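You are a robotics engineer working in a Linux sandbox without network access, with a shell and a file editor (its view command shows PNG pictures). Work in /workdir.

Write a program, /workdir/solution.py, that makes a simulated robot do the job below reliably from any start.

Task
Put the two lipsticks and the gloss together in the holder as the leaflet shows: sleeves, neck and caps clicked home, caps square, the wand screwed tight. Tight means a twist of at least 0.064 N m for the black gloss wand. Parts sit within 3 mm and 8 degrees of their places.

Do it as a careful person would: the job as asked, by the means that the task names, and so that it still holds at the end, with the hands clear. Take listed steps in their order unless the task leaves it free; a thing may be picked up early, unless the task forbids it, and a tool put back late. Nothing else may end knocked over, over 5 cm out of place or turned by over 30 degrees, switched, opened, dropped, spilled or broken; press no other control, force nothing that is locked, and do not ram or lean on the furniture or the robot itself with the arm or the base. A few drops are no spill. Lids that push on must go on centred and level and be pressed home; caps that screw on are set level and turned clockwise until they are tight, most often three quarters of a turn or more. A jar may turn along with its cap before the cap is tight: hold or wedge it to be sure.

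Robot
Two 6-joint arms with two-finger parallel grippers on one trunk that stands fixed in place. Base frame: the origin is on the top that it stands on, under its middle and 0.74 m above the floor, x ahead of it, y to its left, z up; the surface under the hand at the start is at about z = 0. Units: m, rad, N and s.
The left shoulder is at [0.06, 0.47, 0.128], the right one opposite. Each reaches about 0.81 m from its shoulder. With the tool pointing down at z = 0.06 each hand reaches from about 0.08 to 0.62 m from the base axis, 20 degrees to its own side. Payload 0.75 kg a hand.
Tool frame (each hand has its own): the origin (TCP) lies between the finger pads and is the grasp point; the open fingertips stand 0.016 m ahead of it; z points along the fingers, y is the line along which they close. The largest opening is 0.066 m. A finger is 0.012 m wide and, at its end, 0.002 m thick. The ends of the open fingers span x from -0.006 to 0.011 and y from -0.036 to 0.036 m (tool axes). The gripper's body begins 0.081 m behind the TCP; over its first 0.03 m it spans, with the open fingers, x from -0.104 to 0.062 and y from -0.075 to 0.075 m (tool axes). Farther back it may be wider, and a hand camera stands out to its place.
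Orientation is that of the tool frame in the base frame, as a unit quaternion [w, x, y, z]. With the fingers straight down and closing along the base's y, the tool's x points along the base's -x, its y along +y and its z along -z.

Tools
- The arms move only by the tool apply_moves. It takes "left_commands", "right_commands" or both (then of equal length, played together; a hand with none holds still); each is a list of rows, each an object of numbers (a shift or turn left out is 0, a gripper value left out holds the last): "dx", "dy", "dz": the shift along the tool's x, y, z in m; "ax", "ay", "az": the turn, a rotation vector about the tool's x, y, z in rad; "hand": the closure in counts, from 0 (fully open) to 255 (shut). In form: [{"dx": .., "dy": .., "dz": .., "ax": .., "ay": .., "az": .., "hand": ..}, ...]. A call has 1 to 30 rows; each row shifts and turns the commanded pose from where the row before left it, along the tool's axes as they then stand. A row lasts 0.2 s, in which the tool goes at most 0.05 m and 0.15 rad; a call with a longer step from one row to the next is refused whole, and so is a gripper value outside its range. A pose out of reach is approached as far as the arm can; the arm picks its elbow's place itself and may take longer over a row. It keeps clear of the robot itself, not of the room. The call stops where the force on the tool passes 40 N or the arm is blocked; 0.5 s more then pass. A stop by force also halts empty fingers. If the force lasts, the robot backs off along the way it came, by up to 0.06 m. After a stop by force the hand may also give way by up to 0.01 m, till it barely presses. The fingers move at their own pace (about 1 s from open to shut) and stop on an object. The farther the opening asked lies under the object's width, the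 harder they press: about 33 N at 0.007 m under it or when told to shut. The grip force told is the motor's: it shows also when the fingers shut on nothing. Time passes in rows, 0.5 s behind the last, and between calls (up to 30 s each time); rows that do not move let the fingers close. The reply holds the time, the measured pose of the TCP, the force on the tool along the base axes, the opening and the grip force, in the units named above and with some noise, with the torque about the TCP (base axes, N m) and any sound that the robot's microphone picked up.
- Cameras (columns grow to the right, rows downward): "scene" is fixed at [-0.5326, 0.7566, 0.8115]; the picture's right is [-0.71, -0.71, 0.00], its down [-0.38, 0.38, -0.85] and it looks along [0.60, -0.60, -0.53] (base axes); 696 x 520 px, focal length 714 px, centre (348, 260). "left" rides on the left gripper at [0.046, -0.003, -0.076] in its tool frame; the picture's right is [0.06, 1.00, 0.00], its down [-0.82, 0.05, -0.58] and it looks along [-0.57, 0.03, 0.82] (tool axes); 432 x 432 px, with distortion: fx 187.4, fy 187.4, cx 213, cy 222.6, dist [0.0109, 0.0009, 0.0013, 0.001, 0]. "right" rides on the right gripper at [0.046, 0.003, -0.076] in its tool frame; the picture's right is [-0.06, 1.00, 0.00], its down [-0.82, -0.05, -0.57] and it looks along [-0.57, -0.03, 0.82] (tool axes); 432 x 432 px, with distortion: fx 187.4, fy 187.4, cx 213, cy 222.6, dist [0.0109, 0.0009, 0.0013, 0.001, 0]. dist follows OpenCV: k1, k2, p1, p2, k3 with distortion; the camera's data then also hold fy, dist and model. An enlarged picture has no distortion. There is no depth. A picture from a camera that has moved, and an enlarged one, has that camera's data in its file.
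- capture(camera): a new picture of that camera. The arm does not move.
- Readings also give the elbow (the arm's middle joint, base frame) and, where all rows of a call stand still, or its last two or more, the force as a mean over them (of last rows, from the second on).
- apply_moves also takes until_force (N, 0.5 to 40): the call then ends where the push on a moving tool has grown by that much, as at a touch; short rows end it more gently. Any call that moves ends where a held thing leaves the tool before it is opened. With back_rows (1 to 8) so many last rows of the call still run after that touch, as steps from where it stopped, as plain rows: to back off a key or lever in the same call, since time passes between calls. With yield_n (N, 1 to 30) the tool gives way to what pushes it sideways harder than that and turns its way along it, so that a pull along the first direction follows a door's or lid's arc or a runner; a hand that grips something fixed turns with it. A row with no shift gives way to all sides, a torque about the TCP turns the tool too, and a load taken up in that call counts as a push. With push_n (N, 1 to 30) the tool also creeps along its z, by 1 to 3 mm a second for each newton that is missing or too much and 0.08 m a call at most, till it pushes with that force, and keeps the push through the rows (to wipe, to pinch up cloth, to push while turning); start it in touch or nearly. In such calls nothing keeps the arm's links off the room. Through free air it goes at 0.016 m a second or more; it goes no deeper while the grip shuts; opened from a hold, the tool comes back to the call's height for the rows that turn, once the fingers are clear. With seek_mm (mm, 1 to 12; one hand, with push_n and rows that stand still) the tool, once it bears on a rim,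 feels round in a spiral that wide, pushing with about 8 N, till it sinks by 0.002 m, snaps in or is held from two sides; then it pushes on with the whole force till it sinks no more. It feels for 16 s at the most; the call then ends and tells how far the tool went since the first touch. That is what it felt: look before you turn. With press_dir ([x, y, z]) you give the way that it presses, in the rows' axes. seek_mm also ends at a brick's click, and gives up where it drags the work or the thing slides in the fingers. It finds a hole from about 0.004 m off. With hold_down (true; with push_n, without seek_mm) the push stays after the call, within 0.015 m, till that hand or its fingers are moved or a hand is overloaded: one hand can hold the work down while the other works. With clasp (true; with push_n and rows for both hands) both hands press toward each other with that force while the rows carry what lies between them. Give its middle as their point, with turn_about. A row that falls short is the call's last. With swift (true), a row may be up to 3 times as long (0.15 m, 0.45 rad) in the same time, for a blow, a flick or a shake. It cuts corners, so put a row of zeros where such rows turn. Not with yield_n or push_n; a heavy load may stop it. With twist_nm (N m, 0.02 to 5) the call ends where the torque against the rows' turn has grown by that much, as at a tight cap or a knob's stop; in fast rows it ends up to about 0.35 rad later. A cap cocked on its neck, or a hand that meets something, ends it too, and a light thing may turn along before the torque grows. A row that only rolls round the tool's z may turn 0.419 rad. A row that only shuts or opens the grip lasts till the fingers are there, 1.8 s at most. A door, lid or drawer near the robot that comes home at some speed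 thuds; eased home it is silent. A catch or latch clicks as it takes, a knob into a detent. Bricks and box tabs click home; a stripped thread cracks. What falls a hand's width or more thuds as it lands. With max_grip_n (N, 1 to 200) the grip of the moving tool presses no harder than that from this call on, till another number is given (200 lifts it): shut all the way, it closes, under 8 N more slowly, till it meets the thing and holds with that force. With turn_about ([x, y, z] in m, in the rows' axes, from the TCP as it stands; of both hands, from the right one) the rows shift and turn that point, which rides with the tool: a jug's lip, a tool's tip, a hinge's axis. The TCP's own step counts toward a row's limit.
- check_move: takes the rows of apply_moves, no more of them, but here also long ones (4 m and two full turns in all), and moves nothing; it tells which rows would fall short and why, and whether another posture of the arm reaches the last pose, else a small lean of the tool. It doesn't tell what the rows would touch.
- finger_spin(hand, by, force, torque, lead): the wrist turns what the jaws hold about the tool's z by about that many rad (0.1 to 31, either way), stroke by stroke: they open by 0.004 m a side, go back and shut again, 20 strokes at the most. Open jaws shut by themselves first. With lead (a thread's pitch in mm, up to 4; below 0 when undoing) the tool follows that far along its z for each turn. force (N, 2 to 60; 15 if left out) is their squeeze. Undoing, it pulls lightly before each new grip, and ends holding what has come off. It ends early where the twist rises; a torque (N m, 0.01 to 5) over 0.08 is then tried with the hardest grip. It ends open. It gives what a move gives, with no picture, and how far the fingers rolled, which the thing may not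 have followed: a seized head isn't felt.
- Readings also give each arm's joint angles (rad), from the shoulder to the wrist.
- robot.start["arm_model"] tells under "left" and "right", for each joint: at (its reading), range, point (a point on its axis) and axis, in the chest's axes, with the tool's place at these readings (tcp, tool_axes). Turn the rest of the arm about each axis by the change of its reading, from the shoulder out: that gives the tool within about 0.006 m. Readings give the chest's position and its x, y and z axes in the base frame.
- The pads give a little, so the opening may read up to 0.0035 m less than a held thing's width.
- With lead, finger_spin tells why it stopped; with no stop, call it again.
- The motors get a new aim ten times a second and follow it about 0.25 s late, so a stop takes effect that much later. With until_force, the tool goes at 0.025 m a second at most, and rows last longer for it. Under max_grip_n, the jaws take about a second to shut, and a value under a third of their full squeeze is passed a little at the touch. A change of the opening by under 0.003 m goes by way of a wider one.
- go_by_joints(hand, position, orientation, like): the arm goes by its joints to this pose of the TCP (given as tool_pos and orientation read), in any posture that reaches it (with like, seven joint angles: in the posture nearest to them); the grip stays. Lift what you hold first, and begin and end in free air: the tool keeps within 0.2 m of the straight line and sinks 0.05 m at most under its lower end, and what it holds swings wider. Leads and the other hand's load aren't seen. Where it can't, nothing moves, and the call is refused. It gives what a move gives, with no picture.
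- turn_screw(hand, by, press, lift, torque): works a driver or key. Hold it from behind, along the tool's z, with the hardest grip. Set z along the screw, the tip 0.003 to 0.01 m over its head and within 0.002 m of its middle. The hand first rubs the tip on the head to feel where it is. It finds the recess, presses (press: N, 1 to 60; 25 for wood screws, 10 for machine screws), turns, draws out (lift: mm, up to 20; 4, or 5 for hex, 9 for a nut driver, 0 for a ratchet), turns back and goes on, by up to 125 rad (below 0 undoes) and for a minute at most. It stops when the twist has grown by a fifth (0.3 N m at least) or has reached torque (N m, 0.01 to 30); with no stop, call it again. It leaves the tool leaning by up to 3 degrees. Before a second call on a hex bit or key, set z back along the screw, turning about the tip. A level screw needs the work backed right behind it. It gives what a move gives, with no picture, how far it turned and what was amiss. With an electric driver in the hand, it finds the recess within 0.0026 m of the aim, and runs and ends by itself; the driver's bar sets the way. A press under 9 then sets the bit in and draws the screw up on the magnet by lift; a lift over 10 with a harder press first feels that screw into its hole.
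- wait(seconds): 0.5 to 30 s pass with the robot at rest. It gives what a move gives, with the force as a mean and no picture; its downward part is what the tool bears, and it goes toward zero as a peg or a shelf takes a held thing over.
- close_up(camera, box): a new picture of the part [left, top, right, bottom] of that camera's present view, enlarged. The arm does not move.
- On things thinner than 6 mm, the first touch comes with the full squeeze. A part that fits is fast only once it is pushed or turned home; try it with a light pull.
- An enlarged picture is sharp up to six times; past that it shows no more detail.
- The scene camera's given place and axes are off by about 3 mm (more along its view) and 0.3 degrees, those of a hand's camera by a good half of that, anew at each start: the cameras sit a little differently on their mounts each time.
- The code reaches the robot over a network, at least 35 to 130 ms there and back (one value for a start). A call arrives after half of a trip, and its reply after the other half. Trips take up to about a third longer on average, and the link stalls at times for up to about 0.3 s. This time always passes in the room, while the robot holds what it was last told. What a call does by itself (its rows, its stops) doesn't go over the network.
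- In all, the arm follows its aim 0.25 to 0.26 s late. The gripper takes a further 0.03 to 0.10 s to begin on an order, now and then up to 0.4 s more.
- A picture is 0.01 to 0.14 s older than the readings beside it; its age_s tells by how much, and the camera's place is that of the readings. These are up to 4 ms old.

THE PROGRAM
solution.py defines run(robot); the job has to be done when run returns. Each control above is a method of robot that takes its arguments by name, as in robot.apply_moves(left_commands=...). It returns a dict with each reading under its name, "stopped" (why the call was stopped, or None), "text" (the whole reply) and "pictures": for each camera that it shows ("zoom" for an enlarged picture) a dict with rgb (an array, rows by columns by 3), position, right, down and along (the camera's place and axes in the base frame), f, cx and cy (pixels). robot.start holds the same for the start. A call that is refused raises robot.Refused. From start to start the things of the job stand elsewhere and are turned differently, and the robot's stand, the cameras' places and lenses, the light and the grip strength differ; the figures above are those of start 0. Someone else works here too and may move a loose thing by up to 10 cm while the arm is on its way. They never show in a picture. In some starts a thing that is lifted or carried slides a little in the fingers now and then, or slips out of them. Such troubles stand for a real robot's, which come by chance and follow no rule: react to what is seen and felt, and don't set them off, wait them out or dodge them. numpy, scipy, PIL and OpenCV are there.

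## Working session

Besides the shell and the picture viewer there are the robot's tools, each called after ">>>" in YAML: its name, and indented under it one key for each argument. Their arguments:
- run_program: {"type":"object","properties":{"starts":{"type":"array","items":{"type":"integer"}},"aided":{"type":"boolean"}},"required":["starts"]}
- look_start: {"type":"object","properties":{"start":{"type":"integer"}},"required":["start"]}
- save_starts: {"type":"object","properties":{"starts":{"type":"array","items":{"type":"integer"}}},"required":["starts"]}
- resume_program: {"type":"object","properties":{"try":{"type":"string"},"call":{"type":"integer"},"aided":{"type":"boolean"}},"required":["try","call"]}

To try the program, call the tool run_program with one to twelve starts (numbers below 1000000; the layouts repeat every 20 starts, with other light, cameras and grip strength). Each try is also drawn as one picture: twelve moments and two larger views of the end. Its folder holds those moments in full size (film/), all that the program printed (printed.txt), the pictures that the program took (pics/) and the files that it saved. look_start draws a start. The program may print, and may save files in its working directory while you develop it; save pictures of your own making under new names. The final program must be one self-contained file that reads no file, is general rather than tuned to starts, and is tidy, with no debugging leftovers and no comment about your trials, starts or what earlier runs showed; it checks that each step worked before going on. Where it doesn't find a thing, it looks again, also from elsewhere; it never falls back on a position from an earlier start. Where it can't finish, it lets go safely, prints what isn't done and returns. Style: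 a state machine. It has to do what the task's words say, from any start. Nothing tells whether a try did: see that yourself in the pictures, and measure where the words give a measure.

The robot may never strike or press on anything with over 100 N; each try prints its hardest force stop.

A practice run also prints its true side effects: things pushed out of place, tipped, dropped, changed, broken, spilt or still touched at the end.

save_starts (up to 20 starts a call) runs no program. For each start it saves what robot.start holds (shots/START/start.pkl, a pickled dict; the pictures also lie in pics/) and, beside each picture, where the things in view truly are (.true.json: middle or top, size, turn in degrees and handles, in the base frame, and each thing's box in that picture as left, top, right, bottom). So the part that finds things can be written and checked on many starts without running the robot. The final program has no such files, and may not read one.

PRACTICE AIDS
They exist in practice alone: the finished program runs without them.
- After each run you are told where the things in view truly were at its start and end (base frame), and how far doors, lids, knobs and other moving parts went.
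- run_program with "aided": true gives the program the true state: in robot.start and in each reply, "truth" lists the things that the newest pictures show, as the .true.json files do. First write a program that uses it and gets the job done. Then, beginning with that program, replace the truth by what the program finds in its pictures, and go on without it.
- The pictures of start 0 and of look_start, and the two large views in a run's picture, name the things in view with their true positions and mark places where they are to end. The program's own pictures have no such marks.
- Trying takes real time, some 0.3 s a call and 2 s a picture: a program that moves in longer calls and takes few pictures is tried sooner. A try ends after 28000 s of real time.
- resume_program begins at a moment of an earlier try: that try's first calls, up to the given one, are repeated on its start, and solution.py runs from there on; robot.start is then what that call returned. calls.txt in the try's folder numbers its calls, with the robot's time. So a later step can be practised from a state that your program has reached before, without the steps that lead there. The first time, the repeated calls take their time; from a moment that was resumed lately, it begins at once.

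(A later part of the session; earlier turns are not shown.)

```bash
cd /workdir; cat src/f_scene.py src/g_finding.py
```

```text
# ---------------------------------------------------------------------------- the scene

CELL = 3 * MM
POSTS = [(0, 0, 0.052, 0.11), (0, 0, 0.025, 0.6),  # the robot's trunk and shoulders: x, y, radius and height
         *((0.06, y, radius, height) for y in (0.47, -0.47) for radius, height in ((0.105, 0.01), (0.072, 0.2)))]
KEEP_OUT = [(0.06, y, 0.11, 0.2) for y in (0.47, -0.47)]  # the room that the robot keeps free round its shoulders
CLUTTER_HEIGHT = 35 * MM
COLOURLESS = ("plain", "black")
SEATS = {  # in mm: the height of a part's foot in its seat, and how far it goes down to get there
    CASE: (18, 12), TUBE: (18, 12), SLEEVE: (24, 18), BULLET: (52, 20), CAP: (42, 46), NECK: (76, 8), WAND: (38, 60)}
CLICKING = (SLEEVE, CAP, NECK)
WAND_STAND = pose(np.array([80, -215, 16]) * MM)


@dataclass(eq=False)
class Part:
    name: str
    solid: Solid
    colour: str
    pocket: int  # counted from the holder's middle toward its left
    pose: np.ndarray = None  # of its foot, None while it is held or lost
    views: list = field(default_factory=list)  # those that show it at this pose
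    rival: np.ndarray = None  # a pose with the ends changed over that the views allow as well
    certainty: float = 0.0  # by how much the views spoke for this way round
    socket: np.ndarray = None  # the pose of the socket that it stands in, if any
    detours: list = field(default_factory=list)  # the poses in which it has been put down on its way

    @property
    def middle(self):
        return carry(self.pose, self.solid.middle)

    @property
    def hull(self):
        return carry(self.pose, self.solid.hull)

    @property
    def depth(self):
        """How far it goes into or over what is under it."""
        return SEATS[self.solid][1] * MM

    @property
    def sunk(self):
        """How much of it its socket hides."""
        return {CAP: 0, WAND: WAND.sections[-1, 0]}.get(self.solid, self.depth)

    def put(self, T, socket=None):
        self.pose, self.views, self.rival, self.socket = T, [], None, socket


def leaflet_parts():
    """The parts, in the leaflet's order."""
    return [Part("garnet case", CASE, "garnet", 1), Part("petal case", CASE, "petal", 0),
            Part("gloss tube", TUBE, "coral", -1),
            Part("gold sleeve", SLEEVE, "gold", 1), Part("silver sleeve", SLEEVE, "plain", 0),
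            Part("garnet bullet", BULLET, "garnet", 1), Part("petal bullet", BULLET, "petal", 0),
            Part("garnet cap", CAP, "garnet", 1), Part("petal cap", CAP, "petal", 0),
            Part("wiper neck", NECK, "plain", -1), Part("gloss wand", WAND, "black", -1)]


def box_clearance(box, points):
    T, half = box
    gap = np.abs(carry(inverse(T), points)) - half
    return np.linalg.norm(np.maximum(gap, 0), axis=-1) + np.minimum(gap.max(-1), 0)


def post_clearance(points, posts=POSTS):
    return np.min([np.maximum(np.hypot(points[..., 0] - x, points[..., 1] - y) - radius, points[..., 2] - height)
                   for x, y, radius, height in posts], 0)


class Scene:
    """The fixed things on the table and the parts' last known places."""

    def __init__(self, calibration, parts):
        self.calibration, self.parts = calibration, parts
        self.leaflet = None
        self.clutter = np.zeros(2), np.ones((1, 1))

    @property
    def blocks(self):
        board, holder = self.calibration.board, self.calibration.holder
        return [(board @ T, half) for T, half in [BOARD_SLAB, *BOARD_BLOCKS]] + [(holder @ HOLDER_BLOCK[0], HOLDER_BLOCK[1])]

    def floor(self, points, inset=0.0):
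        """The height of the table, the board or a block under points that lie at least so far inside its edge."""
        x, y = points[..., 0].copy(), points[..., 1].copy()
        level = np.zeros(x.shape)
        for T, half in self.blocks:
            wide, long = (np.abs(a * x + b * y + c) < size - inset for (a, b, _, c), size in zip(inverse(T), half[:2]))
            level[wide & long] = 2 * half[2]
        return level

    def leaflet_clearance(self, points):
        x, y, z = np.moveaxis(carry(inverse(self.leaflet), points), -1, 0)
        before = (LEAFLET_LEAN * z - x) / np.hypot(1, LEAFLET_LEAN)
        return np.maximum(np.maximum(before, np.abs(y) - LEAFLET_WIDTH / 2), z - LEAFLET_HEIGHT)

    def clutter_gap(self, points):
        """How far points lie, seen from above, from the large things beside the board."""
        corner, gaps = self.clutter
        return sample(gaps, (points[..., 1::-1] - corner[::-1]) / CELL)

    def others(self, part=None):
        return [other for other in self.parts if other is not part and other.pose is not None]

    def clearance(self, points, skip=None, floor=True):
        """How far points lie from all things but the skipped part; the clutter is soft and never quite in the way."""
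        gaps = [self.leaflet_clearance(points), post_clearance(points, POSTS + KEEP_OUT)]
        gaps += [box_clearance(box, points) for box in self.blocks[not floor:]] + [points[..., 2]] * floor
        gaps += [part.solid.clearance(carry(inverse(part.pose), points)) for part in self.others(skip)]
        gaps += [np.maximum(self.clutter_gap(points), points[..., 2] - CLUTTER_HEIGHT).clip(2 * MM)]
        return np.min(gaps, 0)

    def seat(self, part):
        return self.calibration.holder @ pose((0, part.pocket * POCKET_PITCH * MM, SEATS[part.solid][0] * MM))

    def in_seat(self, part, T):
        """Whether the part, at that pose, is at least half way into its seat."""
        return distance(T, self.seat(part)) < part.depth / 2

    def vacant(self, part, T):
        """Whether the part can have that pose without lying in another thing."""
        core = carry(T, part.solid.core)
        return min(self.leaflet_clearance(core).min(), post_clearance(core * (1, 1, 0)).min()) > 0 and all(
            other.solid.clearance(carry(inverse(other.pose), core)).min() > 0
            and part.solid.clearance(carry(inverse(T) @ other.pose, other.solid.core)).min() > 0
            for other in self.others(part))

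    def lookalikes(self, view, colour):
        """The pixels of fixed things that share a part's colour."""
        mask = np.zeros(view.hidden.shape, np.uint8)
        view.cover(mask, carry(self.leaflet, [z * LEAFLET_SLOPE + (0, y, 0) for z in np.linspace(0, LEAFLET_HEIGHT, 6)
                                              for y in np.linspace(-0.5, 0.5, 9) * LEAFLET_WIDTH]))
        for x, y, radius, height in POSTS if colour in COLOURLESS else []:
            view.cover(mask, np.vstack([radius * compass(12) + (x, y, z) for z in (0, min(height, 0.12))]))
        labels = self.calibration.holder @ HOLDER_LABELS[0], HOLDER_LABELS[1]
        for T, half in self.blocks[1:] if colour == "plain" else [labels]:
            view.cover(mask, carry(T, BOX_CORNERS * half))
        return cv2.dilate(mask, np.ones((5, 5), np.uint8))

    def rested(self, solid, poses):
        """The poses moved up or down till the solid lies on what is under it."""
        points = carry_each(poses, solid.hull)
        poses = poses.copy()
        poses[:, 2, 3] += (self.floor(points, 2.5 * MM) - points[..., 2]).max(1)
        return poses

    def find_leaflet(self, views):
        """Places the leaflet by the border between its paper and the table."""
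        board = self.calibration.board
        border = LEAFLET.rows[:, :3]
        inward = 3 * MM * np.where(LEAFLET.rows[:, 3:4] == 0, LEAFLET_SLOPE, -np.sign(border) * (0, 1, 0))

        def contrast(place):
            T = board @ flat_pose(*place)
            total = 0
            for view in views:
                inside, outside = view.project(carry(T, [border + inward, border - inward]))
                paper = sample(view.tint("plain"), inside) * sample(view.tint("ground"), outside)
                total += (paper * view.shows(inside)).sum()
            return total

        place = (0.15, 0, 0)
        for xs, ys, yaws in ((np.arange(-0.03, 0.12, 0.003), [0], np.arange(-6, 7, 1.5) * DEG),
                             ([0], np.arange(-0.2, 0.2, 0.004), [0])):
            along = about_z(place[2])[:2, :2]
            place = max((place + np.r_[along @ (x, y), yaw] for x in xs for y in ys for yaw in yaws), key=contrast)
        start = board @ flat_pose(*place)
        x, _, _ = adjust(lambda poses, reach: [Match(v, LEAFLET, T, reach) for v, T in zip(views, poses)],
                         lambda x: [inverse(v.pose) @ start @ flat_pose(*x) for v in views],
                         np.zeros(3), about_zero(5 * MM, 5 * MM, 2 * DEG), (6, 4, 3))
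        self.leaflet = start @ flat_pose(*x)


# ---------------------------------------------------------------------------- finding parts

LEVELS = np.arange(5, 75, 6) * MM
LEAST_LIKENESS = {"plain": 0.1, "black": 0.2, "gold": 0.2, "petal": 0.25, "garnet": 0.25, "coral": 0.25}
SURE_MARGIN, FAIR_MARGIN = 30, 15  # by how much one way round must explain the views better than another
LEEWAY = 8 * MM  # how far from its last place a part is looked for
SPREAD = np.r_[[1.5 * MM] * 3, 3 * DEG, 3 * DEG, 6 * DEG]


def likeness(solid, colour, poses, views):
    """How well each pose explains the views' edges and colours, in mm of edge, and the length of edge seen."""
    total, length = np.zeros(len(poses)), np.zeros(len(poses))
    for view in views:
        seen = inverse(view.pose) @ poses
        points, tangents, weights, outer = solid.outline(-np.einsum("nij,ni->nj", seen[:, :3, :3], seen[:, :3, 3]))
        points, tangents = carry_each(seen, points), tangents @ seen[:, :3, :3].transpose(0, 2, 1)
        pixels, core = view.pixels(points), view.pixels(carry_each(seen, solid.core))
        x, y = np.moveaxis(unit(tangents[..., :2] - points[..., :2] / points[..., 2:] * tangents[..., 2:]), 2, 0)
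        grain = sample(view.grain, pixels)
        edge = grain[..., 0] * (y * y - x * x) - 2 * grain[..., 1] * x * y
        across = np.stack([-y, x], 2)
        across *= np.sign(dot(across, pixels - core.mean(1, keepdims=True)))[..., None]
        across *= 1.5 + 0.8 * MM * view.focal / np.maximum(points[..., 2:], 0.03)
        tint = view.tint(colour)
        border = sample(tint, pixels - across) - sample(tint, pixels + across)
        filling = sample(tint, core).mean(1, keepdims=True)
        weights = weights * view.shows(pixels) / MM
        total += (weights * (edge - 0.3 + outer * (0.4 * border + 0.5 * filling - 0.15))).sum(1)
        length += weights.sum(1)
    return total, length


def moved(solid, poses, steps):
    """The poses shifted, and turned about the solid's middle, along the base axes."""
    turns = Rotation.from_rotvec(steps[:, 3:]).as_matrix() @ poses[:, :3, :3]
    return pose(carry_each(poses, solid.middle[None])[:, 0] + steps[:, :3] - turns @ solid.middle, turns)


def climb(solid, colour, poses, views, spread, settle=None):
    """A random search for the likeliest pose near some poses: its likeness per mm of edge, and the pose."""
    random = np.random.default_rng(0)
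    for scale in (1, 1, 0.7, 0.5, 0.3, 0.2):
        best = poses[np.argsort(-likeness(solid, colour, poses, views)[0])[:8]]
        steps = random.normal(size=(120, 6)) * scale * spread
        steps[:len(best)] = 0
        poses = moved(solid, np.resize(best, (120, 4, 4)), steps)
        poses = settle(solid, poses) if settle else poses
    total, length = likeness(solid, colour, poses, views)
    k = total.argmax()
    return total[k] / (length[k] + 60), poses[k]


def fit(solid, T, views, doubts, start=None):
    """The pose near T whose edges lie on those in the views; the fit begins at start.

    Blur and rounded edges make a solid seem a little larger or smaller, so its swell is fitted too.
    """
    start = T if start is None else start
    step = np.r_[carry(start, solid.middle) - carry(T, solid.middle), turn_vector(start[:3, :3] @ T[:3, :3].T), 0]

    def place(x):
        return moved(solid, T[None], x[None, :6])[0]

    def seen(x):
        swell = x[6] / np.array([solid.width, solid.width, solid.length])
        swollen = place(x) @ pose(-solid.middle * swell, np.diag(1 + swell))
        return [inverse(view.pose) @ swollen for view in views]

    step, _, _ = adjust(lambda poses, reach: [Match(view, solid, P, reach) for view, P in zip(views, poses)],
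                        seen, step, about_zero(*doubts, 0.6 * MM), (5, 4, 3), noise=1.5)
    return place(step)


def facing(views, point, count=8):
    """The views that show a point largest."""
    showing = [view for view in views if view.shows(view.project(point), -20)] or views[:1]
    return sorted(showing, key=lambda view: np.linalg.norm(view.pose[:3, 3] - point) / view.focal)[:count]


def at_rest(solid, T):
    """The pose turned onto the nearest way of resting on a level face, and the angle that this takes."""
    up = T[2, :3]
    tilt = solid.rests[np.abs(solid.rests - np.arccos(np.clip(up[2], -1, 1))).argmin()]
    side = np.arctan2(up[1], up[0])
    side -= wrapped(side, np.pi / 2) * solid.square
    level = T[:3, :3] @ about_z(side) @ about_y(tilt) @ UP
    angle = angle_between(level, UP)
    return moved(solid, T[None], np.r_[0, 0, 0, angle * unit(np.cross(level, UP))][None])[0], angle


def reversals(solid, T):
    """The pose, and the others in which the solid fills about the same space."""
    turns = [np.eye(3), about_y(np.pi)]
    if solid.square and solid.length < 1.2 * solid.width:
        turns += [about_z(k * np.pi / 2) @ about_y(np.pi / 2) for k in range(4)]
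    if solid.slant:
        turns = [R @ about_z(k * np.pi / 4) for R in turns for k in range(8)]
    if solid is NECK:
        turns.append(turn(np.pi * T[2, :3]))
    return np.array([T @ pose(solid.middle - R @ solid.middle, R) for R in turns])


def levelled(scene, part, T):
    """A loose part's pose, set level if it nearly is or has nothing to lean on, and the doubts about it."""
    solid, hull = part.solid, carry(T, part.solid.hull)
    level, angle = at_rest(solid, T)
    propped = np.ptp(scene.floor(hull, -2 * MM)) > 0 or scene.clearance(hull, part, floor=False).min() < 3 * MM
    if propped and angle * solid.length > 7 * MM:
        return T, np.r_[[2 * MM] * 3, [4 * DEG] * 3]
    return scene.rested(solid, level[None])[0], np.r_[2 * MM, 2 * MM, 1.5 * MM, 0.5 * DEG, 0.5 * DEG, 6 * DEG]


def bore_showing(solid, T, view):
    """How plainly a view shows the bore in a square solid's end (up to 1), or a blank face there (down to -1)."""
    width, z = solid.bores[0]
    x, y = np.meshgrid(*[np.linspace(-0.5, 0.5, 33) * solid.width] * 2)
    face = view.project(carry(T, np.dstack([x, y, 0 * x + z])))
    squarely = unit(carry(inverse(T), view.pose[:3, 3]) - z * UP)[2] * np.sign(z - solid.length / 2)
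    x, y, _ = compass(16).T
    slanting = sample(grain_of(sample(view.image, face), 1.0)[..., 1], 16 + 16 * width / solid.width * np.c_[x, y])
    ring = slanting @ (x * y) / 4
    return np.clip(2 * squarely - 0.2, 0, 1) * view.shows(face).mean() ** 4 * np.clip(ring / 0.3 - 1, -1, 1)


def ways_round(scene, part, T, views):
    """A loose part's reversals, each fitted to the views, and how well each explains them."""
    starts = [levelled(scene, part, option) for option in scene.rested(part.solid, reversals(part.solid, T))]
    options = np.array([fit(part.solid, start, views, doubts) for start, doubts in starts])
    scores = np.zeros(len(options))
    for view in views:
        own = np.array([fit(part.solid, option, [view], np.r_[[0.7 * MM] * 3, [DEG] * 3]) for option in options])
        if part.solid.square:
            scores += [2 * SURE_MARGIN * bore_showing(part.solid, option, view) for option in own]
        else:
            scores += likeness(part.solid, part.colour, own, [view.reduced(T[:3, 3], 0.55 * MM)])[0]
    return options, scores


def place_part(scene, part, T, views):
    """Sets a loose part's pose from a rough one and the views of it, telling its ends apart where they allow."""
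    options, scores = ways_round(scene, part, T, views)
    scores -= FAIR_MARGIN * (options[:, 2, 2] < -0.9)
    best = scores.argmax()
    rivals = np.where(options[:, :3, 2] @ options[best, :3, 2] < 0.7, scores, -np.inf)
    part.pose, part.views, part.certainty = options[best], views, scores[best] - rivals.max()
    part.rival = options[rivals.argmax()] if part.certainty < SURE_MARGIN else None


def reversed_in(scene, part, view):
    """Whether a view plainly shows a loose part another way round; if so, its pose is set right."""
    options, scores = ways_round(scene, part, part.pose, [view])
    other = options[:, :3, 2] @ part.pose[:3, 2] < 0.7
    plain = scores[other].max() > scores[~other].max() + max(part.certainty, SURE_MARGIN)
    if plain:
        part.put(options[scores.argmax()])
    return plain


def in_socket(part, socket, views):
    """The likeness and the pose of a part that stands in a socket or on its mouth."""
    solid, spins = part.solid.above(part.sunk - MM), HEADINGS[::2] if part.solid.slant else [0]
    poses = np.array([socket @ pose(z * UP, about_z(spin)) for z in np.arange(-4 * MM, part.depth + MM, MM) for spin in spins])
    score, T = climb(solid, part.colour, poses, views, SPREAD * (0.4, 0.4, 0.4, 0.1, 0.1, 0.5))
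    rise = T[2, 3] - socket[2, 3]
    upright = pose(socket[:3, 3] + rise * (rise > 6 * MM) * UP, about_z(np.arctan2(T[1, 0], T[0, 0])))
    return score, fit(solid, upright, views, np.r_[0.8 * MM, 0.8 * MM, 1.5 * MM, DEG, DEG, 5 * DEG], T)


def refind(scene, part, views):
    """Corrects a part's pose by fresh views; false if they do not show it about there."""
    if part.socket is None:
        shifts = np.linspace(-0.75, 0.75, 7) * LEEWAY
        poses = np.array([shifted(part.pose, views[0].pose[:3, :2] @ (x, y)) for x in shifts for y in shifts])
        score, T = climb(part.solid, part.colour, poses, views, SPREAD)
        R = between(part.pose, T, 0.5)[:3, :3]
        level, doubts = levelled(scene, part, pose(part.middle - R @ part.solid.middle, R))
        T = fit(part.solid, level, views, np.r_[[2 * MM] * 3, doubts[3:]], T)
    else:
        score, T = in_socket(part, part.socket, views)
    shift = np.linalg.norm((carry(T, part.solid.middle) - part.middle)[:2])
    part.pose = T
    return score > LEAST_LIKENESS[part.colour] * (0.6 if shift < LEEWAY / 3 else 1) and shift < LEEWAY


def seen_hold(part, hold, arm, views):
    """The part's pose in the tool frame, as the hand's own view, one from the side and the opening show it."""
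    views = [view.from_frame(arm.tool) for view in views]
    doubts = np.r_[1.5 * MM, 0.2 * MM, 1.0 * MM, 0.5 * DEG, 3 * DEG, 0.5 * DEG]
    _, kept = climb(part.solid, part.colour, hold[None], views, np.r_[MM, 0, 1.5 * MM, 0, DEG, 0])
    kept = fit(part.solid, hold, views, doubts, kept)
    swung = np.array([pose(PAD, about_y(tilt)) @ pose(-PAD) @ hold @ pose(slide * UP)
                      for tilt in np.arange(-84, 85, 3) * DEG for slide in np.arange(-9, 10, 3) * MM])
    _, slid = climb(part.solid, part.colour, swung, views, np.r_[2 * MM, 0, 3 * MM, 0, 2 * DEG, 0])
    slid = fit(part.solid, slid, views, doubts * (2, 1, 4, 1, 2, 1))
    scores, lengths = likeness(part.solid, part.colour, np.array([kept, slid]), views)
    one_eyed = views[1].shows(views[1].project(carry(hold, part.solid.hull))).mean() < 0.1
    reserve = 3 + lengths[0] * (0.1 + 0.4 * one_eyed + 0.15 * angle_between(slid[:3, 2], hold[:3, 2]) ** 2)
    scores = (scores - (0, reserve)).clip(np.array([0.08, -1]) * lengths)
    scores += [0.3 * lengths[0] * grips(arm, part.solid, option) for option in (kept, slid)]
    return (kept, slid)[scores.argmax()]


def peaks(values, places, spacing, least, count):
    """The places of the highest local maxima."""
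    top = (values == ndimage.maximum_filter(values, spacing)) & (values > least)
    return places[top][np.argsort(-values[top])[:count]]


class Search:
    """Looks for lost parts in a set of views, within a box on the table."""

    def __init__(self, scene, views, low, high, colours):
        self.scene, self.views = scene, views
        self.grid = np.stack(np.meshgrid(np.arange(low[0], high[0], CELL), np.arange(low[1], high[1], CELL), LEVELS,
                                         indexing="ij"), -1)
        free = (self.grid[..., 2] > scene.floor(self.grid) + 2 * MM) & (scene.leaflet_clearance(self.grid) > 0)
        for part in scene.others():
            free &= part.solid.clearance(carry(inverse(part.pose), self.grid)) > 3 * MM
        self.volumes = {colour: free * volume for colour, volume in self.vote(sorted({"plain", *colours}))}

    def vote(self, colours):
        """Each colour with the share of the views that show it in each cell."""
        votes, voters = np.zeros((2, len(colours), *self.grid.shape[:3]), np.float32)
        for view in self.views:
            pixels = view.project(self.grid)
            shown = view.shows(pixels)
            for k, colour in enumerate(colours):
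                fixed = self.scene.lookalikes(view, colour)
                view.tint(colour)[fixed > 0] = 0
                votes[k][shown] += sample(view.tint(colour), pixels[shown])
                voters[k][shown] += 1 - 0.75 * sample(fixed, pixels[shown])
        return zip(colours, votes / (voters + 0.5))

    def colour_spots(self, colour):
        """The places where a colour gathers, the likeliest first."""
        columns = ndimage.gaussian_filter(self.volumes[colour], (1, 1, 0.5)).max(2)
        return peaks(ndimage.white_tophat(columns, 13), self.grid[:, :, 0], 7, 0.12, 10)

    def ring_spots(self, solid):
        """The places where a ring shows at the height of a standing solid's top."""
        low, high = self.grid[0, 0, 0], self.grid[-1, -1, 0]
        tops = np.stack(np.meshgrid(np.arange(low[0], high[0], MM), np.arange(low[1], high[1], MM), [0.0]), -1)[:, :, 0]
        tops[..., 2] = np.minimum(self.scene.floor(tops), BOARD_TOP) + solid.length
        votes, voters = 0, 0.5
        for view in self.views:
            pixels = view.project(tops)
            shown = view.shows(pixels)[..., None]
            votes, voters = votes + shown * grain_of(sample(view.image, pixels), 0.7), voters + shown
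        x, y = np.meshgrid(np.arange(-10, 11), np.arange(-10, 11))
        band = np.exp(-(np.hypot(x, y) - solid.sections[-1, 2] / 2 / MM + 0.5) ** 2)
        rings = sum(cv2.filter2D((votes / voters)[..., k], -1, wave(2 * np.arctan2(y, x)) * band / band.sum())
                    for k, wave in enumerate((np.cos, np.sin)))
        return peaks(rings, tops, 15, 0.15, 5)

    def poses_over(self, part, spot):
        """Poses in which the part covers a spot and much of its colour, standing, leaning or lying."""
        solid, count = part.solid, 6000
        random = np.random.default_rng(0)
        tilts = random.choice([0, 0, 0, 28, 68, 90, 90, 90, 90, 110, 180], count) * DEG
        turns = about_z(random.uniform(0, 2 * np.pi, count)) @ about_y(tilts)
        pins = solid.core[random.integers(len(solid.core), size=count)]
        places = spot - (turns @ pins[..., None])[..., 0] + random.normal(size=(count, 3)) * 2 * MM
        poses = self.scene.rested(solid, pose(places, turns))
        cells = (carry_each(poses, solid.core) - self.grid[0, 0, 0]) / (CELL, CELL, LEVELS[1] - LEVELS[0])
        filling = ndimage.map_coordinates(self.volumes[part.colour], np.moveaxis(cells, 2, 0), order=1).mean(1)
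        return poses[np.argsort(-filling)[:count // 3]]

    def candidates(self, part):
        """The poses that the part may have, each after its likeness."""
        starts = [self.poses_over(part, spot) for spot in self.colour_spots(part.colour)]
        if not part.solid.square:
            starts += [pose(top - part.solid.length * UP)[None] for top in self.ring_spots(part.solid)]
        return [climb(part.solid, part.colour, poses, facing(self.views, carry(poses[0], part.solid.middle)),
                      SPREAD, self.scene.rested) for poses in starts]

    def oddness(self, part, T):
        """What to take off the likeness of a pose on a block or on clutter, which can mimic a part."""
        core = carry(T, part.solid.core)
        on_clutter = part.colour in COLOURLESS and self.scene.clutter_gap(core).mean() < 6 * MM
        return 0.2 * (self.scene.floor(core).mean() > 2 * BOARD_TOP) + 0.25 * on_clutter

    def map_clutter(self):
        """Notes the large things beside the board: the cloth and the robot's own feet."""
        large = ndimage.grey_opening(ndimage.median_filter(self.volumes["plain"][:, :, 0], 3), 9) > 0.35
        large[0, 0] = True
        gaps = ndimage.distance_transform_edt(~large) - ndimage.distance_transform_edt(large)
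        self.scene.clutter = self.grid[0, 0, 0, :2], gaps * CELL

    def locate(self, parts):
        """Gives each of the parts the likeliest pose that no other part takes up; the first may be in its seat."""
        found = [(score - self.oddness(part, T), T, part, None) for part in parts for score, T in self.candidates(part)]
        for part in parts[:1]:
            seat = self.scene.seat(part)
            found.append((*in_socket(part, seat, facing(self.views, carry(seat, part.solid.middle))), part, seat))
        for score, T, part, socket in sorted(found, key=lambda candidate: -candidate[0]):
            if part.pose is None and score > LEAST_LIKENESS[part.colour]:
                if socket is not None:
                    part.put(T, socket)
                elif self.scene.vacant(part, T):
                    place_part(self.scene, part, T, facing(self.views, carry(T, part.solid.middle), 6))
```

```bash
cd /workdir; cat src/h_planning.py src/e_arm.py
```

```text
# ---------------------------------------------------------------------------- planning

PAD = np.array([3.6, 0, 13]) * MM
GRIP_HEIGHTS = {CASE: (18, 15, 12), TUBE: (55, 45, 33, 20), SLEEVE: (41, 34, 24, 14), BULLET: (25.5, 22, 16, 10),
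                CAP: (40, 36, 25, 14), NECK: (18.5, 10), WAND: (73, 71)}  # mm: from the top end, then from the side
END_TILTS = np.arange(-30, 31, 10) * DEG
SIDE_TILTS = np.outer((1, -1), (35, 45, 55, 65, 75, 90, 105, 115, 125, 135, 145)).ravel() * DEG
HEADINGS = np.arange(0, 360, 15) * DEG
FINGER_GAPS = {6 * MM: 0, 3 * MM: 0.5}  # room beside a part, and what speaks against it
DETOUR = 4  # the cost of putting a part down on the way
HOVER = 18 * MM
TRAVEL_LEVEL = 90 * MM
SCREW_HEIGHT, SCREW_BITE = 90 * MM, 0.6 * MM  # the TCP on the wand, and the wand's axis from it toward the pads' middle
BODY_SLABS = [  # two opposite corners of each, in mm
    ((-30, -75, -68), (33, 75, -68)), ((-30, -75, -95), (33, 75, -95)), ((33, -22, -68), (62, 22, -84)),
    ((-45, -24, -100), (-103, 24, -93)), ((-112, -24, -110), (-95, 24, -150)), ((62, -22, -111), (30, 22, -140)),
    ((-32, -32, -170), (32, 32, -170)), ((-32, -32, -220), (32, 32, -220))]


def outline_points(corners, step):
    """Points along a closed polygon, at most that far apart."""
    return np.vstack([np.linspace(a, b, int(np.linalg.norm(b - a) / step) + 1, endpoint=False)
                      for a, b in zip(corners, np.roll(corners, 1, 0))])


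def hand_points(opening, step=9 * MM):
    """Points all over the hand, in the tool frame."""
    finger = np.vstack([outline_points(finger_section(back, opening), step * (1 + back / 60))
                        for back in (0, 5, 11, 19, 29, 42, 58, 74)])
    body = [outline_points(np.array([a, (a[0], b[1], a[2]), b, (b[0], a[1], b[2])]) * MM, 2 * step) for a, b in BODY_SLABS]
    return np.vstack([finger, finger * (1, -1, 1), *body])


HAND_HULL = hand_points(20 * MM, step=1)


def hand_bodies(arm):
    """The corners of an arm's two fingers and of its gripper's body."""
    finger = np.vstack([finger_section(back, arm.opening) for back in (0, 52, 74)])
    return [carry(arm.tool, points) for points in (finger, finger * (1, -1, 1), HAND_HULL[HAND_HULL[:, 2] < -60 * MM])]


def hold_at(height, tilt, shift=0.0):
    """A part's pose in the tool frame when the pads have it at that height on its axis."""
    R = tool_axes(0, tilt)
    return inverse(pose((shift, 0, height) - R @ PAD, R))


def holds(solid):
    """The ways to hold a solid, each after what speaks against it."""
    end, *sides = np.array(GRIP_HEIGHTS[solid]) * MM
    found = [(0.0, hold_at(end, tilt)) for tilt in END_TILTS]
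    bites = {5 * MM: 0.2, (-2 if solid.square else 2.5) * MM: 1.0}
    for (k, height), tilt, bite in itertools.product(enumerate(sides), SIDE_TILTS, bites):
        centred = 3 * MM * abs(np.sin(tilt)) + 5 * MM * abs(np.cos(tilt))
        found.append((0.2 * k + bites[bite], hold_at(height, tilt, np.sign(tilt) * (bite - centred))))
    return found


def held_width(solid, hold):
    height = carry(inverse(hold), PAD)[2]
    bottoms, tops, widths = solid.sections.T
    return widths[(bottoms < height + 2.5 * MM) & (tops > height - 2.5 * MM)].max(initial=widths.min())


def grips(arm, solid, hold):
    """Whether the width between the pads is that of the solid, held so."""
    return -3.5 * MM < arm.opening - held_width(solid, hold) < MM


def unspun(hold):
    """The hold with the part turned about its axis till its y lies along the tool's."""
    return hold @ pose(R=about_z(np.arctan2(-hold[1, 0], hold[1, 1])))


def spun_like(solid, T, model):
    """The pose turned about the solid's axis toward the model, as far as the solid's symmetry allows."""
    M = T[:3, :3].T @ model[:3, :3]
    spin = np.arctan2(M[1, 0] - M[0, 1], M[0, 0] + M[1, 1])
    return T @ pose(R=about_z(spin - solid.square * wrapped(spin, np.pi / 2)))


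def squared(solid, hold):
    """The hold once the pads have centred the part and laid it flat between them."""
    pinch = carry(inverse(hold), PAD)[2] * UP
    axis = unit(hold[:3, 2] * (1, 0, 1))
    flat = pose(R=np.stack([np.cross((0, 1, 0), axis), (0, 1, 0), axis], 1))
    R = spun_like(solid, flat, hold)[:3, :3]
    return pose(carry(hold, pinch) * (1, 0, 1) - R @ pinch, R)


def backed_off(tools, rise):
    """Poses that much higher, reached without moving along the line on which the fingers close."""
    way = UP - tools[..., 2:3, 1] * tools[..., :3, 1]
    return pose(tools[..., :3, 3] + np.asarray(rise)[..., None] * way / np.maximum(way[..., 2:], 0.3), tools[..., :3, :3])


def strain(arm, tools):
    """What each pose asks of the arm; infinite beyond its joints' ranges, under the table and by the other arm."""
    q = arm.linkage.joints(tools)
    room = np.minimum(q - JOINT_LOW, JOINT_HIGH - q)
    cost = (np.clip(1 - room / 0.3, 0, None) ** 2).sum(1) + 0.4 * q[:, 3] ** 2 + 0.03 * q[:, 5] ** 2
    cost += sum(DETOUR * np.exp(-((q - failed) ** 2).sum(1) / 0.3) for failed in arm.failures)
    lowest = (tools[:, 2, :3] @ HAND_HULL.T).min(1) + tools[:, 2, 3]
    across = -arm.side * (tools[:, 1, 3:] - tools[:, 1, 2:3] * (0, HAND_LENGTH))
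    return np.where((room.min(1) > 0.08) & (lowest > 0) & (across.max(1) < 0.2), cost, np.inf)


@dataclass
class Move:
    """A pose at which a hand closes, opens or looks."""
    cost: float = np.inf
    arm: Arm = None
    tool: np.ndarray = None
    opening: float = FULL_OPENING
    rise: float = 0.0  # how far above it the hand arrives

    @property
    def hover(self):
        return backed_off(self.tool, self.rise)


class Choice:
    """Poses that would serve one purpose, with what they cost before the things around them are counted."""

    def __init__(self, arm, tools, costs, opening, rises=0.0):
        self.arm, self.tools, self.opening = arm, tools, opening
        self.rises = np.broadcast_to(rises, len(tools))
        self.costs = costs + strain(arm, tools)
        usable = np.isfinite(self.costs)
        self.costs[usable] += 0.5 * strain(arm, backed_off(tools[usable], self.rises[usable]))
        self.least = self.costs.min()

    def best(self, scene, limit=np.inf, skip=None):
        points = hand_points(self.opening)
        wanted = np.clip(4.8 * MM - 0.11 * points[:, 2], 0, 12 * MM)
        order, move = np.argsort(self.costs), Move()
        for batch in np.array_split(order, len(order) // 24 + 1):
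            batch = batch[self.costs[batch] < min(limit, move.cost)]
            if not len(batch):
                break
            room = np.min([scene.clearance(carry_each(backed_off(self.tools[batch], rise), points), skip) / wanted
                           for rise in (0, HOVER)], (0, 2))
            elbows, wrists, _, _ = self.arm.linkage.links(self.arm.linkage.joints(self.tools[batch]))
            room = np.minimum(room, (post_clearance(np.linspace(elbows, wrists, 12)).min(0) - 20 * MM) / (15 * MM))
            costs = np.where(room > 0.15, self.costs[batch] + 4 * np.clip(1 - room, 0, None) ** 2, np.inf)
            if costs.min() < move.cost:
                k = batch[costs.argmin()]
                move = Move(costs.min(), self.arm, self.tools[k], self.opening, self.rises[k])
        return move


def cheapest(moves):
    return min(moves, key=lambda move: move.cost, default=Move())


class Planner:
    """Finds how one part gets nearer to its seat: straight in, or stood up or laid down on a free spot first."""

    def __init__(self, scene, arms, part):
        self.scene, self.arms, self.part = scene, arms, part
        self.yaws = np.arange(0, 360, 90 if part.solid.square else 10) * DEG
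        self.seats = scene.seat(part) @ pose(R=about_z(self.yaws))
        self.stops, self.stop_costs = self.stopovers()

    def free_spots(self):
        """The roomiest level place in each patch of the work area, and its room."""
        x, y = np.meshgrid(np.arange(-20, 12) * 0.01, np.arange(-36, 36) * 0.01, indexing="ij")
        places = carry(self.scene.calibration.board, np.stack([x, y, 0 * x], -1))
        places = places.reshape(4, 8, 8, 9, 3).transpose(0, 2, 1, 3, 4).reshape(32, 72, 3)
        places[..., 2] = self.scene.floor(places)
        reach = self.part.solid.length / 2 + 8 * MM
        level = np.ptp(self.scene.floor(places[:, :, None] + reach * compass(8)), axis=2) < MM
        room = level * self.scene.clearance(places + 12 * MM * UP, self.part, floor=False)
        best = np.arange(32), room.argmax(1)
        roomy = room[best] > reach + 10 * MM
        return places[best][roomy], room[best][roomy]

    def regrasp_costs(self, tools):
        """A rough cost of slanting grasps: the strain of the better arm, and the want of room round the gripper."""
        body = carry_each(tools, np.outer((-80, -110, -140), UP) * MM)
        room = self.scene.clearance(body, self.part, floor=False).min(1)
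        return np.min([strain(arm, tools) for arm in self.arms], 0) + 2 * DETOUR * np.clip(1 - room / (75 * MM), 0, 1)

    def stopovers(self):
        """The poses in which the part can be left on the way, and what the rest of the way then costs."""
        solid = self.part.solid
        spots, room = self.free_spots()
        drawbacks = 2 * (25 * MM / room) ** 2 + (np.linalg.norm(spots - self.seats[0, :3, 3], axis=1) / 0.3) ** 2
        end, side = hold_at(GRIP_HEIGHTS[solid][0] * MM, 0), GRIP_HEIGHTS[solid][1] * MM
        stops, costs = [], []
        for tilt in (0, solid.rests[2], -solid.rests[2])[solid is WAND:]:
            turns = np.tile(about_z(HEADINGS) @ about_y(tilt), (len(spots), 1, 1))
            poses = self.scene.rested(solid, pose(np.repeat(spots, len(HEADINGS), 0) - turns @ solid.middle, turns))
            if tilt:
                onward = np.min([self.regrasp_costs(poses @ pose(R=about_z(yaw)) @ inverse(hold_at(side, lean * DEG)))
                                 for yaw in (0, np.pi) for lean in (55, -35)], 0).clip(0, DETOUR)
                onward += DETOUR * (1.25 + sum(1 + (poses[:, :3, 2] @ T[:3, 2] > 0.8) for T in self.part.detours))
            else:
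                onward = np.min([Choice(arm, self.seats @ inverse(end), 0, 0, self.seat_rise).least
                                 + strain(arm, backed_off(poses @ pose(R=about_z(yaw)) @ inverse(end), 2 * HOVER))
                                 for arm in self.arms for yaw in np.arange(4) * np.pi / 2], 0).clip(0, 1.5 * DETOUR)
            stops.append(poses)
            costs.append(DETOUR + onward + np.repeat(drawbacks, len(HEADINGS)))
        return np.vstack(stops), np.concatenate(costs)

    @property
    def seat_rise(self):
        return self.part.depth + HOVER * 2 / 3

    def placings(self, arm, hold):
        """The choice of seating a part that is held so, and that of putting it down."""
        opening = held_width(self.part.solid, hold) + 8 * MM
        grip = inverse(unspun(hold))
        lean = np.arccos(np.clip(-hold[2, 2], -1, 1))
        spare = carry(grip, finger_section(0, 0))[:, 2].min() - self.part.sunk
        cost = (lean / (20 * DEG)) ** 2 if spare > (MM if self.part.solid in CLICKING else -3.5 * MM) else np.inf
        tools = self.seats @ grip
        hidden = tools[:, 1, 0] ** 2  # the waiting hand looks along y, and should see a swing between the pads
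        return (Choice(arm, tools, cost + 0.4 * hidden, opening, self.seat_rise),
                Choice(arm, self.stops @ grip, self.stop_costs, opening, HOVER))

    def pickings(self, arm, hold, cost):
        """The choices of closing on the part where it lies so as to hold it so."""
        solid = self.part.solid
        top = self.part.hull[:, 2].max()
        for (gap, tightness), skew in itertools.product(FINGER_GAPS.items(), (0, 12, 24) if solid.square else (0,)):
            yaws = np.r_[self.yaws + skew * DEG, self.yaws - skew * DEG] if skew else self.yaws
            tools = self.part.pose @ pose(R=about_z(yaws)) @ inverse(hold)
            opening = held_width(solid, hold) * (np.cos(skew * DEG) + np.sin(skew * DEG)) + 2 * gap
            tips = carry_each(tools, np.vstack([finger_section(0, opening) * (1, side, 1) for side in (1, -1)]))
            costs = cost + tightness + (skew / 12) ** 2 + 4 * tools[:, 2, 1] ** 2
            yield Choice(arm, tools, costs, opening, top + HOVER - tips[..., 2].min(1))

    def pick(self):
        """The grasp that begins the cheapest way on."""
        options = []
        for arm, (cost, hold) in itertools.product(self.arms, holds(self.part.solid)):
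            pickings = [choice for choice in self.pickings(arm, hold, cost) if np.isfinite(choice.least)]
            if pickings:
                placings = self.placings(arm, hold)
                options.append((min(c.least for c in pickings), min(c.least for c in placings), pickings, placings))
        best, lowest = Move(), np.inf
        for pick_bound, place_bound, pickings, placings in sorted(options, key=lambda option: option[0] + option[1]):
            if pick_bound + place_bound >= lowest:
                break
            move = cheapest(choice.best(self.scene, lowest - place_bound) for choice in pickings)
            if move.cost + place_bound < lowest:
                onward = cheapest(choice.best(self.scene, lowest - move.cost, self.part) for choice in placings)
                if move.cost + onward.cost < lowest:
                    best, lowest = move, move.cost + onward.cost
        return best

    def place(self, arm, hold, reluctance):
        """Where to take a part that is held so, and whether that is its seat."""
        seating, stop = (choice.best(self.scene, skip=self.part) for choice in self.placings(arm, hold))
        seating.cost += reluctance
        return cheapest((seating, stop)), seating.cost < stop.cost


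def screwing_grasp(scene, arms, part):
    """A grasp from straight above, with the wrist's axis near the seat's and room for the wrist to roll."""
    tools = pose(carry(scene.seat(part), SCREW_HEIGHT * UP), tool_axes(HEADINGS)) @ pose((-SCREW_BITE, 0, 0))
    return cheapest(Choice(arm, tools, (arm.linkage.sense * arm.linkage.joints(tools)[:, 5] + 0.6) ** 2,
                           part.solid.width + 24 * MM, 2 * HOVER).best(scene) for arm in arms)


def viewpoint(scene, arms, part, side):
    """A pose from which a hand's camera sees a part from near and from about that side."""
    heading, tilt, reach = (a.ravel() for a in np.meshgrid(HEADINGS, np.arange(-40, 61, 10) * DEG, (0.12, 0.15, 0.19)))
    turns = tool_axes(heading, tilt)
    sight = -turns[:, :, 2]
    rays = part.middle + sight[:, None] * np.arange(0.015, 0.12, 0.005)[:, None]
    costs = (np.arccos(np.clip(sight @ side, -1, 1)) / (25 * DEG)) ** 2 + reach / 0.04
    costs += 4 * (scene.clearance(rays, part).min(1) < 3 * MM)
    return cheapest(Choice(arm, pose(part.middle + reach[:, None] * sight - turns @ arm.mount[:3, 3], turns),
                           costs, arm.opening).best(scene) for arm in arms)


def stretch(scene, arm, start, end, points):
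    """Joint readings from start to end, raised at the shoulder till the points pass clear; and the least room."""
    raising = np.array([0, -1.0, 0, 0, 0, 0])
    lifts = np.arange(0, 0.7, 0.035)
    straight = np.linspace(start, end, int(np.abs((end - start) * (3, 3, 2, 1, 1, 0.7)).max() / 0.15) + 2)
    tools = arm.linkage.tool(straight[:, None] + lifts[:, None] * raising + arm.offsets)
    swept = carry_each(tools.reshape(-1, 4, 4), points)
    room = np.minimum(scene.clearance(swept) - 15 * MM, swept[..., 2] - TRAVEL_LEVEL).min(1).reshape(len(straight), -1)
    needed = ndimage.maximum_filter1d(np.minimum(room, 0).argmax(1), 3)
    needed = np.minimum(np.maximum.accumulate(needed), np.maximum.accumulate(needed[::-1])[::-1])
    return straight + lifts[needed, None] * raising, room[np.arange(len(straight)), needed].min()


def route(scene, arm, goal, opening, load):
    """Joint readings that take the hand and its load up, and those that take it across and down to a pose."""
    points = np.vstack([hand_points(arm.opening, 30 * MM), hand_points(opening, 30 * MM), np.reshape(load, (-1, 3))])
    end, ready = arm.joints(goal), arm.joints(pose((0.27, 0.4 * arm.linkage.shoulder[1], 0.16), tool_axes(0)))
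    across, room = stretch(scene, arm, arm.q, end, points)
    if room < -8 * MM:
        legs, rooms = zip(stretch(scene, arm, arm.q, ready, points), stretch(scene, arm, ready, end, points))
        across = np.vstack(legs) if min(rooms) > room else across
    return arm.eased([arm.q, across[0]]), np.vstack([arm.eased(across), arm.eased([across[-1], end])])


# ---------------------------------------------------------------------------- arms

SAG = np.array([0, 0.2, 0.1, 0.5, 0.25, 0]) * DEG  # per N m of the arm's weight
FRICTION = np.array([0.16, 0.42, 0.38, 0.12, 0.21, 0.12]) * DEG
LOAD_FRICTION = np.array([0, 0.105, 0, 0, 0, 0]) * DEG  # per N m
STIFFNESS = np.array([55, 265, 227, 10.4, 37, 10.4])  # N m per rad
FINE = 0.12 * DEG  # a joint is not driven against its friction for less
SCATTER = 0.25 * DEG  # of where a joint comes to rest
PICTURE_SIZE = 432


class Stopped(Exception):
    """The robot ended a move early."""


def row_of(step):
    return dict(zip(("dx", "dy", "dz", "ax", "ay", "az"), step.tolist()))


class Arm:
    """One arm, steered in true poses, with its joints' sag and friction allowed for."""

    def __init__(self, robot, name, calibration, sounds):
        self.robot, self.name, self.calibration, self.sounds = robot, name, calibration, sounds
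        model = robot.start["arm_model"][name]
        chest = np.array(robot.start["chest position"])
        self.linkage = Linkage(np.round(chest, 3) + model["point"][1])
        self.side = np.sign(self.linkage.shoulder[1])
        u, _, vt = np.linalg.svd(np.array(model["tool_axes"]).T)
        self.lens = View(robot.start["pictures"][name])
        self.mount = inverse(pose(chest + model["tcp"], u @ vt)) @ self.lens.pose
        self.trim = np.eye(4)  # what the last picture showed beyond the calibration
        self.failures = []  # joint angles at which a move went wrong
        self.read(robot.start)
        self.anchor()

    def read(self, reply):
        w, *xyz = reply[f"{self.name}_orientation"]
        self.q = self.linkage.joints(pose(reply[f"{self.name}_tool_pos"], Rotation.from_quat([*xyz, w]).as_matrix()))
        self.opening = reply[f"{self.name}_width"]
        self.sounds += re.findall(r"snap|pop", str(reply.get("heard", "")))

    def anchor(self):
        """Takes note that the robot now holds the arm where it is."""
        self.aim = self.q - self.rest_band(self.q)[0]

    @property
    def tool(self):
        return self.trim @ self.calibration.true_tool(self, self.q, self.calibration.errors(self))

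    @property
    def empty(self):
        return self.opening < 2 * MM

    @property
    def offsets(self):
        return self.calibration.errors(self)[:6]

    @property
    def camera_in_tool(self):
        return nudged(self.mount, self.calibration.errors(self)[10:])

    def joints(self, T):
        """The readings at which the tool truly has that pose."""
        q = self.linkage.joints(inverse(self.trim) @ T) - self.offsets
        q[1:5] -= self.calibration.errors(self)[6:10] * (self.linkage.weight(q)[1:5] - USUAL_LOAD)
        return q

    def rest_band(self, q):
        """The middle and half width of the range, off their aim, in which the joints come to rest."""
        load = self.linkage.weight(q)
        return SAG * load, FRICTION + LOAD_FRICTION * np.abs(load)

    def rows_to(self, aim):
        """The rows that take the commanded pose to that of these joint angles."""
        for count in itertools.count(int(np.abs(aim - self.aim).max() / 0.145) + 1):
            poses = self.linkage.tool(np.linspace(self.aim, aim, count + 1))
            steps = inverse(poses[:-1]) @ poses[1:]
            steps = np.c_[steps[:, :3, 3], turn_vector(steps[:, :3, :3])]
            if (np.linalg.norm(steps.reshape(-1, 2, 3), axis=2) < (0.049, 0.148)).all():
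                self.aim = aim
                return [row_of(step) for step in steps]

    def command(self, rows, **options):
        reply = self.robot.apply_moves(**{f"{self.name}_commands": rows}, **options)
        self.read(reply)
        return reply

    def send(self, rows, **options):
        for k in range(0, len(rows), 30):
            reply = self.command(rows[k:k + 30], **options)
            if reply["stopped"] or "out of reach" in reply["text"]:
                self.anchor()
                raise Stopped(reply["stopped"] or "a pose is out of reach")

    def follow(self, path, learn=True):
        """Runs through a list of joint readings, and learns from where it ends."""
        rows, last, expected, lean = [], self.q, self.q, 0
        for q in path:
            sag, friction = self.rest_band(q)
            lean = np.clip(lean + (q - last) / FINE, -1, 1)
            aim = q - sag + friction * lean
            expected = np.clip(expected, aim + sag - friction, aim + sag + friction)
            rows += self.rows_to(aim)
            last = q
        self.send(rows)
        if learn:
            miss = self.q - expected
            self.aim = self.aim + miss - 0.65 * miss.clip(-SCATTER, SCATTER)

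    def move(self, goal, step=0.012):
        """Goes to a pose in a straight line, easing in and out."""
        start = self.tool
        swing = np.linalg.norm(turn_vector(start[:3, :3].T @ goal[:3, :3]))
        count = int(1.5 * max(distance(start, goal) / step, swing / 0.12)) + 1
        shares = (1 - np.cos(np.linspace(0, np.pi, count + 1)[1:])) / 2
        self.follow([self.joints(between(start, goal, share)) for share in shares])

    def eased(self, path, step=0.04):
        """Joint readings along a path, one for each row, easing in and out."""
        path = np.array(path)
        shifts = np.linalg.norm(np.diff(self.linkage.tool(path)[:, :3, 3], axis=0), axis=1)
        rows = np.r_[0, np.maximum(shifts / step, np.abs(np.diff(path, axis=0)).max(1) / 0.12).cumsum()]
        shares = np.linspace(0, 1, int(np.ceil(1.25 * rows[-1])) + 1)[1:]
        shares -= np.sin(2 * np.pi * shares) / (8 * np.pi)
        return np.stack([np.interp(shares * rows[-1], rows, column) for column in path.T], 1)

    def miss(self, goal, point, height=1.0):
        """How far a point of the hand, or one a finger's length from it, is off; that share of its height counts."""
        shift = (carry(self.tool, point) - carry(goal, point)) * (1, 1, height)
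        return max(np.linalg.norm(shift), 0.05 * np.linalg.norm(turn_vector(goal[:3, :3].T @ self.tool[:3, :3])))

    def settle(self, goal, tolerance, point, height=1.0, tries=3):
        """Corrects the pose in free air till a point of the hand is that near to its place."""
        for _ in range(tries):
            if self.miss(goal, point, height) > tolerance:
                self.follow([self.joints(goal)])

    def press(self, point, force):
        """Adds a downward force at a point of the hand, without shifting the hand sideways."""
        self.send(self.rows_to(self.aim + self.linkage.torques(self.q, point, -force * UP) / STIFFNESS))

    def rest(self):
        """Takes the drive off the joints, so that they do not creep on."""
        self.follow([self.q], learn=False)

    def feel_for_hole(self, way):
        """Feels round on the rim that the held part bears on, and pushes it that way where it passes."""
        way = way @ self.tool[:3, :3]
        if not self.command([{"dz": 0}] * 5, push_n=12, seek_mm=3, press_dir=way.tolist())["stopped"]:
            self.command([row_of(2 * MM * way)] * 5, until_force=1)  # only a stop takes the push off
        self.anchor()

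    def roll(self, angle, count, **options):
        """Turns the wrist alone, clockwise, in so many rows; false if a twist given as an option ends that."""
        self.aim = self.aim + self.linkage.sense * angle * np.eye(6)[5]
        try:
            self.send([{"az": angle / count}] * count, **options)
        except Stopped as stop:
            if "torque grew" not in str(stop):
                raise
            return False
        return True

    def set_opening(self, opening, force=200):
        self.send([{"hand": int(round(255 * np.clip(1 - opening / FULL_OPENING, 0, 1)))}], max_grip_n=force)

    def photograph(self, bodies, box=(0, 0, PICTURE_SIZE, PICTURE_SIZE)):
        """A view from the hand's camera, placed by the board where the bodies don't hide it."""
        view = View(self.robot.close_up(camera=self.name, box=[int(b) for b in box])["pictures"]["zoom"])
        return self.place_view(view, bodies)

    def place_view(self, view, bodies=()):
        q = self.linkage.joints(view.pose @ inverse(self.mount))
        view.agreement = self.calibration.update(self, view, q, bodies)
        view.board = self.calibration.board
        self.trim = view.pose @ inverse(self.calibration.true_tool(self, q, self.calibration.errors(self)) @ self.camera_in_tool)
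        return view

    def zoom_at(self, points, bodies, least=36):
        """An enlarged view of some points, of at least so many pixels round them."""
        pixels = self.lens.pixels(carry(inverse(self.tool @ self.camera_in_tool), points))
        half = int(np.clip(np.ptp(pixels, axis=0).max() / 2 + least / 3, least, 120))
        middle = ((pixels.min(0) + pixels.max(0)) // 2).clip(half, PICTURE_SIZE - half)
        return self.photograph(bodies, (*(middle - half), *(middle + half)))
```

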